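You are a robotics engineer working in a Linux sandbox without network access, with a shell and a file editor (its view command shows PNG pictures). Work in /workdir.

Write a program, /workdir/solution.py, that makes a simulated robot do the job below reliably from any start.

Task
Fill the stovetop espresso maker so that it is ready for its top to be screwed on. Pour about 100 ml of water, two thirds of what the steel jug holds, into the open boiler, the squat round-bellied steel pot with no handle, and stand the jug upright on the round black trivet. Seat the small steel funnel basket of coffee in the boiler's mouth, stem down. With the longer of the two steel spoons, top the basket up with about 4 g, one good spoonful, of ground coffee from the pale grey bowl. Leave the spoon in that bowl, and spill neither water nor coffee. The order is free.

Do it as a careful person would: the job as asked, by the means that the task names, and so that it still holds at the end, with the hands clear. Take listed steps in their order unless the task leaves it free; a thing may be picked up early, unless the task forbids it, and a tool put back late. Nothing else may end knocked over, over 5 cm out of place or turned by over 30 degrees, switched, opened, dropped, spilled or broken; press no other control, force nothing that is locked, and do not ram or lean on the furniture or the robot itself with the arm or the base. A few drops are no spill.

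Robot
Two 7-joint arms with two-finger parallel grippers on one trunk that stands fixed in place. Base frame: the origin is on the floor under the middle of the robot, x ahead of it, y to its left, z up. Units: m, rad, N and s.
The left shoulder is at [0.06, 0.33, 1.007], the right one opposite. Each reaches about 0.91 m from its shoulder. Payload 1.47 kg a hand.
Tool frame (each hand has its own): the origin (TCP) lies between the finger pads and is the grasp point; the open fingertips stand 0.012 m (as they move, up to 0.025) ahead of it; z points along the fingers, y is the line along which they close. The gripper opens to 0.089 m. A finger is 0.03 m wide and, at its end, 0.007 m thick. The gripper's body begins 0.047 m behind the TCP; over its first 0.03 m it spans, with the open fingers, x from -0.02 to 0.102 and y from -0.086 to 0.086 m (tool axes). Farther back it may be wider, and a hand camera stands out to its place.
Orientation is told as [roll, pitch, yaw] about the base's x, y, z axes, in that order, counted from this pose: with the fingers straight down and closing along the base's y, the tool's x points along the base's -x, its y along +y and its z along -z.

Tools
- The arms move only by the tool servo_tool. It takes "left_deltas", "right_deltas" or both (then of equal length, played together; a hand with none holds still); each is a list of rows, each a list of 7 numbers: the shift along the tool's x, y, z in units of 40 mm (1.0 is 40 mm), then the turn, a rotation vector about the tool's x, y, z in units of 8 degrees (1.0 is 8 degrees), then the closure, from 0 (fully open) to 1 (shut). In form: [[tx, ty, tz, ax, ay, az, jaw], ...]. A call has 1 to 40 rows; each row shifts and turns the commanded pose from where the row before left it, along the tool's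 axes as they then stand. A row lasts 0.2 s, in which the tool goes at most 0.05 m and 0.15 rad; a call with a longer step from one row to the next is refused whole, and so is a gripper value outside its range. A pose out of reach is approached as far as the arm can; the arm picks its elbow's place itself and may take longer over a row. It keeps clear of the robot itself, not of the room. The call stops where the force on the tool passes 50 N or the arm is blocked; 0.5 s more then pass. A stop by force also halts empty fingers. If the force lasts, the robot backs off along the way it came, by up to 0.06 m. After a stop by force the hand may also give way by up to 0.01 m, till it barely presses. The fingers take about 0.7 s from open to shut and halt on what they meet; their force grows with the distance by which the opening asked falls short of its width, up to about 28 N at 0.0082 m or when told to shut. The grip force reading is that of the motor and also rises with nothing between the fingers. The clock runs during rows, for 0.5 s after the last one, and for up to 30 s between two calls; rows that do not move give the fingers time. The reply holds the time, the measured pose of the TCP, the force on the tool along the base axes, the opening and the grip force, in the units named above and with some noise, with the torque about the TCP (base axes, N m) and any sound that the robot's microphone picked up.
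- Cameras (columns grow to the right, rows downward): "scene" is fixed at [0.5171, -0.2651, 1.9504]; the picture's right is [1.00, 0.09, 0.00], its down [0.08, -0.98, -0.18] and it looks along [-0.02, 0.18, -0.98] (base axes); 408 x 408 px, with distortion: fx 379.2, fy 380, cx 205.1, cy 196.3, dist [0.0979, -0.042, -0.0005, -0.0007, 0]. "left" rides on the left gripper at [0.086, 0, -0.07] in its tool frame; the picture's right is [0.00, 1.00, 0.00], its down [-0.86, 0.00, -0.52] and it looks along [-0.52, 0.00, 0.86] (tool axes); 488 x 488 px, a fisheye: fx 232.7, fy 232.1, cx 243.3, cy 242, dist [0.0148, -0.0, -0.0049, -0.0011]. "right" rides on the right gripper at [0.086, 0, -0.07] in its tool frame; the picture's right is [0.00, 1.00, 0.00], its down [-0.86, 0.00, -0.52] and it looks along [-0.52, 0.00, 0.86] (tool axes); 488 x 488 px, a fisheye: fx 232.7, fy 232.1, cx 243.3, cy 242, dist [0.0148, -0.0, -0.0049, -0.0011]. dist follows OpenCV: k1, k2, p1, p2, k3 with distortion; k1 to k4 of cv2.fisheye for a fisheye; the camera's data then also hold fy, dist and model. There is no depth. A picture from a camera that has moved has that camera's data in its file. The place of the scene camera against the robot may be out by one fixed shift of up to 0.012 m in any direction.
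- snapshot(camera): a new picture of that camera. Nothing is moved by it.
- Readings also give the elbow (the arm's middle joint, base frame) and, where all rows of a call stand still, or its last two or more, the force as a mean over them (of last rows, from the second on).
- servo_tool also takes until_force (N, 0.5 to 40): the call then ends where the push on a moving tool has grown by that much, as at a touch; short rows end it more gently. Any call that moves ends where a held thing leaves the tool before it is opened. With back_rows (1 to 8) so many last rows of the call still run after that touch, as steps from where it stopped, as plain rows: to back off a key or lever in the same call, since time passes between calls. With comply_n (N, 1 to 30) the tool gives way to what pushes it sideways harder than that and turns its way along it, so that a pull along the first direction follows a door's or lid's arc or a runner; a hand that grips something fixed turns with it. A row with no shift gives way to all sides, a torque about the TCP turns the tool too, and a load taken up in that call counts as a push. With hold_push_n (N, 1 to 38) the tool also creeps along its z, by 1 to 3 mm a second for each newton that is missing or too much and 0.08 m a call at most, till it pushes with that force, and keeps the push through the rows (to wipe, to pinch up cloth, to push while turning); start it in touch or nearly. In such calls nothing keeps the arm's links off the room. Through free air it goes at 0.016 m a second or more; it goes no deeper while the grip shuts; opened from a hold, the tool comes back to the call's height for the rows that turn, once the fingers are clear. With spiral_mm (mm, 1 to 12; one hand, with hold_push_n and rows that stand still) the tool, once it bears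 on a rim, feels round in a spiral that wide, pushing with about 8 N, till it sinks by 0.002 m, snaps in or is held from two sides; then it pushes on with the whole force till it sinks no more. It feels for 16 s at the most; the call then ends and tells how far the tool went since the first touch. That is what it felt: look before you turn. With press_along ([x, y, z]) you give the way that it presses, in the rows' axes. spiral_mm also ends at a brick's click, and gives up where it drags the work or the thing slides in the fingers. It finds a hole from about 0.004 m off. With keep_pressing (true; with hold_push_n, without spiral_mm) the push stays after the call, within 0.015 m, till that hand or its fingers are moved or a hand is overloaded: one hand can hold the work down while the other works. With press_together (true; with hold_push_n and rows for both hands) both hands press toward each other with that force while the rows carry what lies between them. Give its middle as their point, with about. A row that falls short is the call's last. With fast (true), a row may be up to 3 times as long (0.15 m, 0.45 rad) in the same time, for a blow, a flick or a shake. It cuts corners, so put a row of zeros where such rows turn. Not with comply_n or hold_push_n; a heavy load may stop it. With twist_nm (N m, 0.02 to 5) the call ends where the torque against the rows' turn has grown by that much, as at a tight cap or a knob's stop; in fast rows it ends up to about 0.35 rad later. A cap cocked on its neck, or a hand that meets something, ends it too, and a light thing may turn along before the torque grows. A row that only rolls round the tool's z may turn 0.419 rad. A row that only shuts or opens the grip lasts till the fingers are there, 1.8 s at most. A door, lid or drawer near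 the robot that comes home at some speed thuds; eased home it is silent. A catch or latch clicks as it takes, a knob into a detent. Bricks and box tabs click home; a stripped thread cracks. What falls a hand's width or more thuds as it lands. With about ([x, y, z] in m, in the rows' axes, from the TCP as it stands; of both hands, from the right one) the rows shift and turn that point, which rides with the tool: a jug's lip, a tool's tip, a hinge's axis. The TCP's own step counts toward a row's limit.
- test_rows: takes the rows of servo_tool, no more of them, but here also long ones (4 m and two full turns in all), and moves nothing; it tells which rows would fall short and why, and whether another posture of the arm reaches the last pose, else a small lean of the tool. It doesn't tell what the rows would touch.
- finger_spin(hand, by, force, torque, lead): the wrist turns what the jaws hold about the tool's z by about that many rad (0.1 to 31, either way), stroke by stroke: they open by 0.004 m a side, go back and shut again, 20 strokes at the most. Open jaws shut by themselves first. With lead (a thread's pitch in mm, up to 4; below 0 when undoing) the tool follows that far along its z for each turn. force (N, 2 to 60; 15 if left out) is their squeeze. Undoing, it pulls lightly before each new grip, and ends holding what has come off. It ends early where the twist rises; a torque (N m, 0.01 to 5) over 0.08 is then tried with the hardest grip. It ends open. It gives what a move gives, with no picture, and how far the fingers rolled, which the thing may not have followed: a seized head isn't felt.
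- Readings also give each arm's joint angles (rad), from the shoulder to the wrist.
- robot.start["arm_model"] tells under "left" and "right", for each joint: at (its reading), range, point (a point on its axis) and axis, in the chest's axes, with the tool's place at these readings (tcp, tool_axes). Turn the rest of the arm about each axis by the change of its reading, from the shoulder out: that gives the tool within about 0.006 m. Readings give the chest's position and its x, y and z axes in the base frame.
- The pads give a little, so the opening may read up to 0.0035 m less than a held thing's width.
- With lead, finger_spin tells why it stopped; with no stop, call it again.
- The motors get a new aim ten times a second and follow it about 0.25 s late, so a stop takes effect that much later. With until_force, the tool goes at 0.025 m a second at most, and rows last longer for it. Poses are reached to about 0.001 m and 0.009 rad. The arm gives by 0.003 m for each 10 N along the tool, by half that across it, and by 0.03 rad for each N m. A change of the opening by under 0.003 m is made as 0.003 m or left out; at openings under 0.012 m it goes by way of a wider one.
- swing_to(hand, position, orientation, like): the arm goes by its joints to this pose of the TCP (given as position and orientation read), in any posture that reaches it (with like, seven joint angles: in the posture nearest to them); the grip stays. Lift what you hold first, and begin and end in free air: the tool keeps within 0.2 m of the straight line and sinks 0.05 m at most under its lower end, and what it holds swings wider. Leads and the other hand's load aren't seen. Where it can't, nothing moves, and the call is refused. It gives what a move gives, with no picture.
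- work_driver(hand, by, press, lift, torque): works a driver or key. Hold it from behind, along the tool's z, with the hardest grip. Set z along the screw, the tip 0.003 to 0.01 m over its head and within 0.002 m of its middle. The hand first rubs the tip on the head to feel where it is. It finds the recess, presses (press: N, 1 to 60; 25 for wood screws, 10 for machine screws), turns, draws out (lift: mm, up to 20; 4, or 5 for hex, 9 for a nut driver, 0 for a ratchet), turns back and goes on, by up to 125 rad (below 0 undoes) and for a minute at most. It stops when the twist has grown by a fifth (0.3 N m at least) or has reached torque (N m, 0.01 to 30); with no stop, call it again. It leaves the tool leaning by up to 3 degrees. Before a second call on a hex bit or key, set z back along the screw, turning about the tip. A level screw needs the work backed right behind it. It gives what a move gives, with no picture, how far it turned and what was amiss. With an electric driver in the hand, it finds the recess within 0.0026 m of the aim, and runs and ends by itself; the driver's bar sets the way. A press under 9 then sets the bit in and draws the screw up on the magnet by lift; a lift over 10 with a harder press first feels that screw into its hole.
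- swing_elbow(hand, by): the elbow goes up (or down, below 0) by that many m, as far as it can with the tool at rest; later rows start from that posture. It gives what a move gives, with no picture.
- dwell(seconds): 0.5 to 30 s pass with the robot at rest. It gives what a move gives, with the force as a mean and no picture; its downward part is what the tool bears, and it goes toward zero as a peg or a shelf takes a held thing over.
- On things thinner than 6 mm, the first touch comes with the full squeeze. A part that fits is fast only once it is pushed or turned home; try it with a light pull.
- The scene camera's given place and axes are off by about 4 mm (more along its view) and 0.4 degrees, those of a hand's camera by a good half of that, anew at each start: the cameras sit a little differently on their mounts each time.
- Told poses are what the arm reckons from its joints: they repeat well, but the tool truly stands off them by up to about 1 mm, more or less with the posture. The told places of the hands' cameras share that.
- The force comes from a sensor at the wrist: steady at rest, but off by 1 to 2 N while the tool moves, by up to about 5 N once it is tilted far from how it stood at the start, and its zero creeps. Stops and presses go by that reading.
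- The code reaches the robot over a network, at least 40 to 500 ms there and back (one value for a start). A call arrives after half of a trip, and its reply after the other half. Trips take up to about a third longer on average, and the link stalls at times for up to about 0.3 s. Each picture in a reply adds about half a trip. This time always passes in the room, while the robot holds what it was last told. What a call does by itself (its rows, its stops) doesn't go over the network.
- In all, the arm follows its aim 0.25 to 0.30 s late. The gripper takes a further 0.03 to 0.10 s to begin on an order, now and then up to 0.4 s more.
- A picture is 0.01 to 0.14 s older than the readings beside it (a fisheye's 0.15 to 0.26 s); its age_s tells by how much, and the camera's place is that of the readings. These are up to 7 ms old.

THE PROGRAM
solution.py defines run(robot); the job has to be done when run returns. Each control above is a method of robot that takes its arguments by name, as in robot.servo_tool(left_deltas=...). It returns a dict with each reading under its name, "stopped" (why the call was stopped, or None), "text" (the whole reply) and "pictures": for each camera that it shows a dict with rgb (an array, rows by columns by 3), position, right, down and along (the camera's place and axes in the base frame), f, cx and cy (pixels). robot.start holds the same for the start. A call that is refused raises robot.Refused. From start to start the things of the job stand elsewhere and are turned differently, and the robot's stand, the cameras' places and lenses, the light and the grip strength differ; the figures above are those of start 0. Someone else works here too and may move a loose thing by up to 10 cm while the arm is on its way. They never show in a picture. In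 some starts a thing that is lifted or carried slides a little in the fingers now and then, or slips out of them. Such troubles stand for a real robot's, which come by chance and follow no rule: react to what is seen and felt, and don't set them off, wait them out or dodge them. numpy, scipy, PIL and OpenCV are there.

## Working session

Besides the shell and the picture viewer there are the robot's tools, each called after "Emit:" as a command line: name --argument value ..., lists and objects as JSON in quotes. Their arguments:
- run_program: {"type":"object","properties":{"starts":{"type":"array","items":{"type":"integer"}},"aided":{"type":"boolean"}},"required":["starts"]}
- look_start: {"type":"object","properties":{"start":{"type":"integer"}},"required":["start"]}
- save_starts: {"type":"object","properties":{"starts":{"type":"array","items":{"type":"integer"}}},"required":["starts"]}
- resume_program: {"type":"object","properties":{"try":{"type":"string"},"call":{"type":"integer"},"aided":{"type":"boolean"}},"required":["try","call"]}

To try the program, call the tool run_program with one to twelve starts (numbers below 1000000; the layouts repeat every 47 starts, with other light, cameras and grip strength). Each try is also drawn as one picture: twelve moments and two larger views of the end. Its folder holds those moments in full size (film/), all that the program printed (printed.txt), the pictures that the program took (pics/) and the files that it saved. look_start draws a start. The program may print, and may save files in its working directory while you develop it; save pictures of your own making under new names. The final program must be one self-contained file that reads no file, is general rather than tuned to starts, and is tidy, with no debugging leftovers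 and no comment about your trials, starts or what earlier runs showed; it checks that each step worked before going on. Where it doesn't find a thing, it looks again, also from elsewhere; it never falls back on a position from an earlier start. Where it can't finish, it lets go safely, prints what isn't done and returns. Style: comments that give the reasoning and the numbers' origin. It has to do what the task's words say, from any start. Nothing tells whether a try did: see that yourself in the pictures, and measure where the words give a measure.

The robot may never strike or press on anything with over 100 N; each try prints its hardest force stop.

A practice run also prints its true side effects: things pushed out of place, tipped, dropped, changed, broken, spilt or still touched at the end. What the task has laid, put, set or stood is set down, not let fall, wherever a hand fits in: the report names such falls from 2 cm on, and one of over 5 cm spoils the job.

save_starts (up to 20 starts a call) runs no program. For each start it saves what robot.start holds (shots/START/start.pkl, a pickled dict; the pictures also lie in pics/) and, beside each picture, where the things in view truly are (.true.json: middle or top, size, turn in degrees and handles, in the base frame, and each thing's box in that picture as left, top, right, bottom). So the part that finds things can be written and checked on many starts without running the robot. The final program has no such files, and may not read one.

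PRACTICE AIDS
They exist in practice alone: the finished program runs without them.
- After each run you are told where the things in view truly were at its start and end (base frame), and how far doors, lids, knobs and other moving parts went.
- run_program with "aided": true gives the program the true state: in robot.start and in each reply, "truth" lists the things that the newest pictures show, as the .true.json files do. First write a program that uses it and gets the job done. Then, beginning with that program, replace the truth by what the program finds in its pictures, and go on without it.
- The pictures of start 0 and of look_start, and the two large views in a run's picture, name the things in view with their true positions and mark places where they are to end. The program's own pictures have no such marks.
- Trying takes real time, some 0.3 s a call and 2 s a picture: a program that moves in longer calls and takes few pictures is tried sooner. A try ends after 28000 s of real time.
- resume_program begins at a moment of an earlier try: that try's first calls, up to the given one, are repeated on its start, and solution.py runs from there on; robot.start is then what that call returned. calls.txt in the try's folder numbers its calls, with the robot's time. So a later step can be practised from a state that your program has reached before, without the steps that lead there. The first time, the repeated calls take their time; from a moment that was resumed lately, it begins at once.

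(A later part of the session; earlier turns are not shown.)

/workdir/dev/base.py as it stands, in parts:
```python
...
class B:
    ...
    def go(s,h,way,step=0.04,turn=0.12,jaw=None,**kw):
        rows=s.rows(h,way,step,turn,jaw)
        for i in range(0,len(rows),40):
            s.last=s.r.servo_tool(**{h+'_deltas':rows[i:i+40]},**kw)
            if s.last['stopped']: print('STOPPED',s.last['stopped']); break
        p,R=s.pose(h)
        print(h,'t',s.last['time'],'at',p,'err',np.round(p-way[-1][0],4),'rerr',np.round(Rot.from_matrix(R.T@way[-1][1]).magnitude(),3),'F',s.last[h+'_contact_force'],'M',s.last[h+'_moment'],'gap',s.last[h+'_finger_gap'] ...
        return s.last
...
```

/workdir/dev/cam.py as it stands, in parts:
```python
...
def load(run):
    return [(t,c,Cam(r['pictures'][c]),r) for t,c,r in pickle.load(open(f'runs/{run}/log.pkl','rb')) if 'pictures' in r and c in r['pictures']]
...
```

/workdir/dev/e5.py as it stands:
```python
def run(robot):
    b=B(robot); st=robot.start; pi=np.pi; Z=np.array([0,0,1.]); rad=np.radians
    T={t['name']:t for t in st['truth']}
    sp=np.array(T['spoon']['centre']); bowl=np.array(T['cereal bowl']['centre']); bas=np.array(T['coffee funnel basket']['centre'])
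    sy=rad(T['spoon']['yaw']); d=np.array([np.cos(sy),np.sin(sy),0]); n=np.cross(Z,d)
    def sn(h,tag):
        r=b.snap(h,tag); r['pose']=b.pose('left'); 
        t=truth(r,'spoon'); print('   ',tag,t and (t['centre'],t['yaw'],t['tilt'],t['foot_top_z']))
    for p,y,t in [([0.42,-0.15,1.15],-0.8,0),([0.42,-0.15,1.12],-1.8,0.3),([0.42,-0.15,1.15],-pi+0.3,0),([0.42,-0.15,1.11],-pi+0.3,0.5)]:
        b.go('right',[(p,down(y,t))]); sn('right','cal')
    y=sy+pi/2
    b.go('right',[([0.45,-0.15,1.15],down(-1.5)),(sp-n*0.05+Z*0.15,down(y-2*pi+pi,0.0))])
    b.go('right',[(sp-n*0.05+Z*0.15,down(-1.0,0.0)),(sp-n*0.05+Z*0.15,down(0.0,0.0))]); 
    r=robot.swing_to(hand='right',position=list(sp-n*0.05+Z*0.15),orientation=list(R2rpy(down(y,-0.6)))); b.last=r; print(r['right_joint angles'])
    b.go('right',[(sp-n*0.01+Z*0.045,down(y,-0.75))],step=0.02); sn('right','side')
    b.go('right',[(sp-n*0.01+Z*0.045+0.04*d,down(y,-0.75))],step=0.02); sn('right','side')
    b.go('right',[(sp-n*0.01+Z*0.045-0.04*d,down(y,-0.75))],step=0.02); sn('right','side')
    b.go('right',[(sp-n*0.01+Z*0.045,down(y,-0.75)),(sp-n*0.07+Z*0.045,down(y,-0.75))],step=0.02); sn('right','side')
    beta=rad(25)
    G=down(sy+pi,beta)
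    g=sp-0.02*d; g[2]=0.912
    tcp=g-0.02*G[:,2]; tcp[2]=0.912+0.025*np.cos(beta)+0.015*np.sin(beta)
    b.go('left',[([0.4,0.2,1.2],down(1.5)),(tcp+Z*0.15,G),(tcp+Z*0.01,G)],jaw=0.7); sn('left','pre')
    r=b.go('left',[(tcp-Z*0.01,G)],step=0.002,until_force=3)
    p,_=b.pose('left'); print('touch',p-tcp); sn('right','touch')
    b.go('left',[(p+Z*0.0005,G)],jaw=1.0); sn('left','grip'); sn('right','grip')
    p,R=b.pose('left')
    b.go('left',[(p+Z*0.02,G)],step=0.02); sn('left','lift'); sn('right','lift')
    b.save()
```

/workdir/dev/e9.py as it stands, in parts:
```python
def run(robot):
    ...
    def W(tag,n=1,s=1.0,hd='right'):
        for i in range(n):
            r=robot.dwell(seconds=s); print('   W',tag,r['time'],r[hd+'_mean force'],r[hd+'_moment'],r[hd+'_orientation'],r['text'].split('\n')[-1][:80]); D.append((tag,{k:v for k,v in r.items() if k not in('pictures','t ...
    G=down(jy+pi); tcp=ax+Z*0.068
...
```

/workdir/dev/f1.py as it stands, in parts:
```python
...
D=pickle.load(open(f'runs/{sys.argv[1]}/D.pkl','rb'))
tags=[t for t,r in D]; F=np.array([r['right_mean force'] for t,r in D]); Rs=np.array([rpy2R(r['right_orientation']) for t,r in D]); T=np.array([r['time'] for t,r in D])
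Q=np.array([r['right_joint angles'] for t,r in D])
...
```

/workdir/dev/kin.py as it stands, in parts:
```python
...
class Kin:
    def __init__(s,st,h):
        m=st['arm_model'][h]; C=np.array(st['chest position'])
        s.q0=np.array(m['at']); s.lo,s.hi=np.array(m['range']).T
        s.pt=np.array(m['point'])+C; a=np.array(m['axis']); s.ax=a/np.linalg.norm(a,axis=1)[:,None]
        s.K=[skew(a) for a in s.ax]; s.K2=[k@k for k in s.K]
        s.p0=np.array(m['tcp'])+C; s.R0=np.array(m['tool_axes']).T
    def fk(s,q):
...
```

```bash
mkdir -p /workdir/src; cd /workdir; cat > src/a_head.py <<'E'
"""Fill a stovetop espresso maker: water, funnel basket, one spoonful of coffee.

The hand cameras find every thing by its known outline. Each move is chosen from
several candidates, tried first on a model of the arm. Units: m, rad, N, s.
"""
from collections import namedtuple

import cv2
import numpy as np
from scipy.optimize import least_squares
from scipy.spatial.transform import Rotation

DEG = np.pi / 180
X, Y, Z = np.eye(3)

# Heights above the floor and sizes of the things, measured on this kitchen.
COUNTER = 0.910
HOB = 0.912
JUG_RIM = 1.020
BOILER_RIM = 0.979
BASKET_RIM = 0.972      # standing on its stem
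SEATED_RIM = 0.981      # lying on the boiler's rim
BOWL_RIM = 0.972
TRIVET_TOP = 0.928
SPOON_RIM = 0.926       # the edge of its head, as it lies on the hob

# Each thing as upright cylinders to keep clear of: offset along its heading, radius, top.
BULK = {
    'jug': [(0, 0.046, JUG_RIM), (0.062, 0.022, JUG_RIM - 0.01)],
    'boiler': [(0, 0.036, SEATED_RIM), (0, 0.052, 0.955)],
    'basket': [(0, 0.035, BASKET_RIM)],
    'bowl': [(0, 0.066, BOWL_RIM)],
    'trivet': [(0, 0.096, TRIVET_TOP)],
    'spoon': [(s, 0.025, 0.930) for s in (0, -0.045, -0.09, -0.135)],
}


class Setback(Exception):
    """A step did not go as it should; it may be tried again."""


# ---------------------------------------------------------------- poses (4 x 4)

def turn(axis, angle):
    return Rotation.from_rotvec(axis * angle).as_matrix()


def heading(bearing):
    return np.array([np.cos(bearing), np.sin(bearing), 0])


def bearing_of(vector):
    return np.arctan2(vector[1], vector[0])


def wrap(angle):
    return (angle + np.pi) % (2 * np.pi) - np.pi


def pose(position, axes=np.eye(3)):
    result = np.eye(4)
    result[:3, :3], result[:3, 3] = axes, position
    return result


def shifted(frame, shift):
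    return pose(frame[:3, 3] + shift, frame[:3, :3])


def at_height(frame, height):
    return shifted(frame, Z * (height - frame[2, 3]))


def hand(bearing, lean=0.0, side=0.0):
    """Axes of a hand that points down, with its camera on the side of `bearing`.

    `lean` swings the fingertips toward that bearing, `side` to the left of it.
    """
    return turn(Z, bearing) @ turn(X, side) @ turn(Y, -lean) @ np.diag([1.0, -1.0, -1.0])


def blend(first, second, share):
    """The poses `share` of the way between two stacks of poses."""
    between = Rotation.from_matrix(first[..., :3, :3].swapaxes(-1, -2) @ second[..., :3, :3])
    result = first + (second - first) * share
    result[..., :3, :3] = first[..., :3, :3] @ Rotation.from_rotvec(between.as_rotvec() * share).as_matrix()
    return result


def apart(first, second):
    """Distance and angle between poses."""
    cosine = ((first[..., :3, :3] * second[..., :3, :3]).sum((-1, -2)) - 1) / 2
    return np.linalg.norm(first[..., :3, 3] - second[..., :3, 3], axis=-1), np.arccos(np.clip(cosine, -1, 1))


def ways(start, end):
    """Two routes from pose to pose, turning about the vertical either way round.

    The last joint cannot make a full turn, so often only one of them works.
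    """
    angle = wrap(bearing_of(end[:3, 1]) - bearing_of(start[:3, 1]))
    untwisted = pose(end[:3, 3], turn(Z, -angle) @ end[:3, :3])
    steps = [(share, blend(start, untwisted, share)) for share in (0.25, 0.5, 0.75, 1.0)]
    return [[pose(step[:3, 3], turn(Z, whole * share) @ step[:3, :3]) for share, step in steps]
            for whole in (angle, angle - np.copysign(2 * np.pi, angle))]
E
cat > src/c_arm.py <<'E'


# ---------------------------------------------------------------- the arms

class Arm:
    """One arm: its newest readings, a model of its joints, and smooth moves."""

    def __init__(self, robot, side):
        self.robot, self.side, self.reply = robot, side, robot.start
        self.outward = 1 if side == 'left' else -1
        self.jaw = 0.0
        self.mount = np.zeros(6)
        model = robot.start['arm_model'][side]
        chest, axes = np.array(robot.start['chest position']), np.array(robot.start['chest axes'])
        self.rest = np.array(model['at'])
        self.low, self.high = np.array(model['range']).T
        self.points = chest + np.array(model['point']) @ axes
        self.axes = np.array(model['axis']) @ axes
        self.axes /= np.linalg.norm(self.axes, axis=1, keepdims=True)
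        self.crosses = [np.cross(np.eye(3), axis) for axis in self.axes]
        self.tool = pose(chest + np.array(model['tcp']) @ axes,
                         Rotation.from_matrix((np.array(model['tool_axes']) @ axes).T).as_matrix())
        self.shoulder = self.points[0]

    def read(self, name):
        return np.array(self.reply[f'{self.side}_{name}'], float)

    @property
    def now(self):
        axes = Rotation.from_euler('xyz', self.read('orientation')).as_matrix() @ hand(np.pi)
        return pose(self.read('position'), axes)

    @property
    def gap(self):
        return float(self.read('finger_gap'))

    def away(self, point):
        """The bearing from the shoulder to a point."""
        return bearing_of(point[:2] - self.shoulder[:2])

    # ---- the model; all of it takes stacks of joint angles

    def chain(self, angles):
        """The tool's pose, and each joint's place and axis."""
        count = len(angles)
        spin, shift = np.tile(np.eye(3), (count, 1, 1)), np.zeros((count, 3))
        points, axes = np.empty((2, count, 7, 3))
        for i, cross in enumerate(self.crosses):
            change = (angles[:, i] - self.rest[i])[:, None, None]
            points[:, i], axes[:, i] = spin @ self.points[i] + shift, spin @ self.axes[i]
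            spin = spin @ (np.eye(3) + np.sin(change) * cross + (1 - np.cos(change)) * (cross @ cross))
            shift = points[:, i] - spin @ self.points[i]
        moved = np.tile(np.eye(4), (count, 1, 1))
        moved[:, :3, :3], moved[:, :3, 3] = spin, shift
        return moved @ self.tool, points, axes

    def follow(self, angles, goals, rounds):
        """Go to the goals with the least motion of the joints, as the robot's servo does."""
        for _ in range(rounds):
            tools, points, axes = self.chain(angles)
            twist = Rotation.from_matrix(goals[:, :3, :3] @ tools[:, :3, :3].swapaxes(1, 2)).as_rotvec()
            error = np.hstack([goals[:, :3, 3] - tools[:, :3, 3], twist])
            rates = np.concatenate([np.cross(axes, tools[:, None, :3, 3] - points), axes], 2)
            step = (rates @ np.linalg.solve(rates.swapaxes(1, 2) @ rates + 1e-4 * np.eye(6), error[..., None]))[..., 0]
            angles = angles + step / np.maximum(1, np.abs(step).max(1, keepdims=True) / 0.5)
        return angles

    def postures(self, goals):
        """Five postures for each goal, with the elbow up and more or less to one side."""
        sense = np.sign(self.axes[0, 2])
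        seeds = [[sense * self.away(goal[:3, 3]) - swivel, 0.4, swivel, 1.4, 0, 1.3,
                  -sense * wrap(bearing_of(goal[:3, 1]) + np.pi / 2 - self.away(goal[:3, 3]))]
                 for goal in goals for swivel in (0, -0.5, 0.5, -1.1, 1.1)]
        return wrap(self.follow(np.array(seeds), np.repeat(goals, 5, 0), 14))

    def balls(self, angles, gap, load=()):
        """The hand, its load and the forearm as spheres (x, y, z, radius), fingertips first."""
        tools, points, _ = self.chain(angles)
        fingers = [(0, side * y, z, radius) for y, z, radius in (
            (gap / 2 + 0.004, 0.005, 0.016), (gap / 2 + 0.016, -0.025, 0.02),
            (gap / 4 + 0.043, -0.06, 0.021), (0.025, -0.068, 0.022)) for side in (1, -1)]
        body = [(0, 0, -0.112, 0.058), (0, 0, -0.19, 0.05), (0.086, 0, -0.082, 0.027)]
        held = np.array(fingers + body + list(load))
        links = [points[:, 3] + (points[:, 4] - points[:, 3]) * share for share in (0, 0.35, 0.7, 1)]
        centres = np.concatenate([held[:, :3] @ tools[:, :3, :3].swapaxes(1, 2) + tools[:, None, :3, 3],
                                  np.stack(links, 1)], 1)
        radii = np.tile(np.r_[held[:, 3], [0.07] * 4], (len(angles), 1))
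        return np.concatenate([centres, radii[..., None]], 2)

    # ---- real moves

    def move(self, route, speed=0.2, spin=0.6, jaw=None, **stops):
        """Go through these poses, easing in and out. Tells whether the move was stopped."""
        self.jaw = self.jaw if jaw is None else jaw
        route = np.array([self.now, *route])
        distance, angle = apart(route[:-1], route[1:])
        clock = np.r_[0, np.cumsum(np.maximum(distance / speed, angle / spin) + 1e-6)]
        # A row lasts 0.2 s; the first and last two are shorter steps.
        count = int(np.ceil(clock[-1] / 0.2)) + (2 if clock[-1] > 0.2 else 0)
        pace = np.minimum(np.minimum(np.arange(1, count + 1), np.arange(count, 0, -1)), 3)
        rows, before = [], route[0]
        for place in np.interp(np.cumsum(pace) / pace.sum() * clock[-1], clock, np.arange(len(route))):
            leg = min(int(place), len(route) - 2)
            after = blend(route[leg], route[leg + 1], place - leg)
            step = np.linalg.solve(before, after)
            rows.append([*step[:3, 3] / 0.04, *Rotation.from_matrix(step[:3, :3]).as_rotvec() / (8 * DEG), self.jaw])
            before = after
        for batch in np.array_split(np.array(rows), int(np.ceil(count / 40))):
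            self.reply = self.robot.servo_tool(**{f'{self.side}_deltas': batch.tolist()}, **stops)
            if self.reply['stopped']:
                return True
        return False

    def go(self, route, **pace):
        """A move through free air, which has to arrive."""
        if self.move(route, **pace):
            raise Setback(f'the {self.side} hand was stopped: {self.reply["stopped"]}')
        distance, angle = apart(self.now, route[-1])
        if distance > 0.008 or angle > 0.05:
            raise Setback(f'the {self.side} hand fell short')

    def feel(self, goal, force, speed=0.012):
        """Creep toward a goal till the push has grown by `force`. Tells whether it touched."""
        return self.move([goal], speed=speed, until_force=force)

    def grip(self, jaw):
        self.jaw = jaw
        self.reply = self.robot.servo_tool(**{f'{self.side}_deltas': [[0] * 6 + [jaw]]})

    def swing(self, goal, angles):
        orientation = Rotation.from_matrix(goal[:3, :3] @ hand(np.pi).T).as_euler('xyz')
        try:
            self.reply = self.robot.swing_to(hand=self.side, position=goal[:3, 3].tolist(),
                                             orientation=orientation.tolist(), like=angles.tolist())
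        except self.robot.Refused as refusal:
            raise Setback(f'the {self.side} arm would not swing: {refusal}')
        if self.reply['stopped']:
            raise Setback(f'the {self.side} arm was stopped: {self.reply["stopped"]}')

    def lift_force(self, seconds=0.5):
        """The upward force on the hand at rest."""
        self.reply = self.robot.dwell(seconds=seconds)
        return self.read('mean force')[2]

    def picture(self):
        return self.robot.snapshot(camera=self.side)['pictures'][self.side]
E
python - <<'E'
import pickle,numpy as np
src=open('/workdir/src/a_head.py').read()+open('/workdir/src/c_arm.py').read()
exec(src)
class R: start=pickle.load(open('/workdir/shots/0/start.pkl','rb'))
np.set_printoptions(precision=3,suppress=True,linewidth=150)
for side in('left','right'):
    a=Arm(R,side)
    print(a.chain(a.read('joint angles')[None])[0][0]-a.now)
    for g in (pose([0.42,0,1.1],hand(0.3,0)),pose([0.7,0,1.0],hand(0.,0.8)),pose([0.35,-0.15*-a.outward,1.1],hand(3.0,0))):
        q=a.postures(np.array([g])); T,P,_=a.chain(q)
        for i in range(5): print(q[i],apart(T[i],g),P[i,3])
        print()
E
```

```text
[[-0.    -0.     0.002 -0.   ]
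 [-0.    -0.     0.     0.   ]
 [-0.002  0.    -0.     0.001]
 [ 0.     0.     0.     0.   ]]
[ 0.742  0.042 -0.     1.611  0.     1.488  1.042] (np.float64(2.5438405243138006e-16), np.float64(0.0)) [0.108 0.286 1.298]
[ 1.257  0.048 -0.532  1.611  0.025  1.489  1.023] (np.float64(7.348678496207199e-16), np.float64(2.1073424255447017e-08)) [0.104 0.282 1.298]
[ 0.227  0.048  0.532  1.611 -0.025  1.489  1.061] (np.float64(2.2887833992611187e-16), np.float64(2.1073424255447017e-08)) [0.112 0.291 1.298]
[ 1.847  0.1   -1.171  1.61   0.092  1.492  0.972] (np.float64(3.608224830031759e-16), np.float64(2.1073424255447017e-08)) [0.093 0.269 1.297]
[-0.364  0.1    1.17   1.61  -0.092  1.492  1.112] (np.float64(2.5589376332604516e-16), np.float64(0.0)) [0.124 0.302 1.297]

[ 0.755  0.463 -0.275  1.637 -0.67   0.435  1.077] (np.float64(3.188872858294072e-16), np.float64(0.0)) [0.198 0.22  1.247]
[ 1.081  0.537 -0.668  1.669 -0.281  0.357  0.832] (np.float64(3.1401849173675503e-16), np.float64(0.0)) [0.176 0.182 1.238]
[ 0.417  0.459  0.142  1.608 -0.941  0.539  1.221] (np.float64(2.482534153247273e-16), np.float64(0.0)) [0.218 0.252 1.247]
[ 1.299  0.664 -0.938  1.674  0.176  0.348  0.523] (np.float64(1.6653345369377348e-16), np.float64(0.0)) [0.156 0.144 1.219]
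[ 0.163  0.501  0.473  1.589 -1.126  0.64   1.297] (np.float64(2.7755575615628914e-16), np.float64(0.0)) [0.235 0.277 1.242]

[ 0.555 -0.456 -0.     2.096 -0.     1.501 -2.728] (np.float64(1.6653345369377348e-16), np.float64(0.0)) [-0.009  0.373  1.293]
[ 1.217 -0.534 -0.479  2.089 -0.237  1.537 -2.479] (np.float64(3.5652682413747997e-16), np.float64(0.0)) [0.045 0.441 1.283]
[-0.106 -0.534  0.479  2.088  0.237  1.537 -2.977] (np.float64(3.002224531865041e-16), np.float64(0.0)) [-0.046  0.294  1.283]
[ 1.808 -0.803 -0.783  2.057 -0.537  1.698 -2.155] (np.float64(5.36049202688126e-16), np.float64(0.0)) [0.14  0.501 1.237]
[-0.697 -0.803  0.783  2.056  0.537  1.698  2.983] (np.float64(3.5652682413747997e-16), np.float64(0.0)) [-0.058  0.183  1.237]

[[ 0.    -0.002 -0.001 -0.   ]
 [-0.002 -0.     0.001  0.   ]
 [ 0.001  0.001 -0.    -0.   ]
 [ 0.     0.     0.     0.   ]]
[ 0.742  0.042  0.     1.611 -0.     1.489  0.442] (np.float64(2.263236652141162e-16), np.float64(2.1073424255447017e-08)) [ 0.108 -0.286  1.298]
[ 1.257  0.048 -0.532  1.611  0.024  1.489  0.423] (np.float64(2.7332502380133636e-16), np.float64(0.0)) [ 0.104 -0.282  1.298]
[ 0.227  0.048  0.532  1.611 -0.024  1.489  0.46 ] (np.float64(1.6938277869780546e-16), np.float64(2.9802322387695312e-08)) [ 0.112 -0.291  1.298]
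[ 1.848  0.1   -1.171  1.61   0.092  1.493  0.372] (np.float64(3.581605385275468e-16), np.float64(2.9802322387695312e-08)) [ 0.093 -0.269  1.297]
[-0.364  0.1    1.171  1.61  -0.092  1.493  0.512] (np.float64(3.3068280012971316e-16), np.float64(2.1073424255447017e-08)) [ 0.123 -0.302  1.297]

[ 0.755  0.463 -0.275  1.638 -0.67   0.435  1.077] (np.float64(6.894341957538586e-16), np.float64(2.1073424255447017e-08)) [ 0.198 -0.22   1.247]
[ 1.081  0.537 -0.667  1.669 -0.281  0.357  0.832] (np.float64(3.447170978769293e-16), np.float64(0.0)) [ 0.176 -0.182  1.238]
[ 0.417  0.459  0.142  1.608 -0.941  0.538  1.22 ] (np.float64(5.282681600680761e-16), np.float64(0.0)) [ 0.218 -0.252  1.247]
[ 1.299  0.664 -0.938  1.674  0.176  0.348  0.523] (np.float64(6.379255420885912e-16), np.float64(0.0)) [ 0.156 -0.144  1.219]
[ 0.163  0.501  0.473  1.589 -1.126  0.64   1.297] (np.float64(1.249000902703301e-16), np.float64(2.1073424255447017e-08)) [ 0.235 -0.277  1.242]

[ 0.555 -0.455  0.     2.096  0.     1.501 -2.445] (np.float64(4.484050470211362e-16), np.float64(0.0)) [-0.009 -0.373  1.293]
[ 1.217 -0.533 -0.479  2.088 -0.237  1.537 -2.196] (np.float64(2.2887833992611187e-16), np.float64(0.0)) [ 0.045 -0.441  1.283]
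[-0.106 -0.534  0.48   2.088  0.237  1.537 -2.693] (np.float64(2.897767167584095e-16), np.float64(0.0)) [-0.046 -0.294  1.283]
[ 1.808 -0.803 -0.784  2.056 -0.537  1.697 -1.872] (np.float64(7.933434980043314e-16), np.float64(0.0)) [ 0.139 -0.501  1.237]
[-0.697 -0.803  0.784  2.056  0.537  1.698 -3.017] (np.float64(2.7755575615628914e-16), np.float64(0.0)) [-0.058 -0.183  1.237]
```

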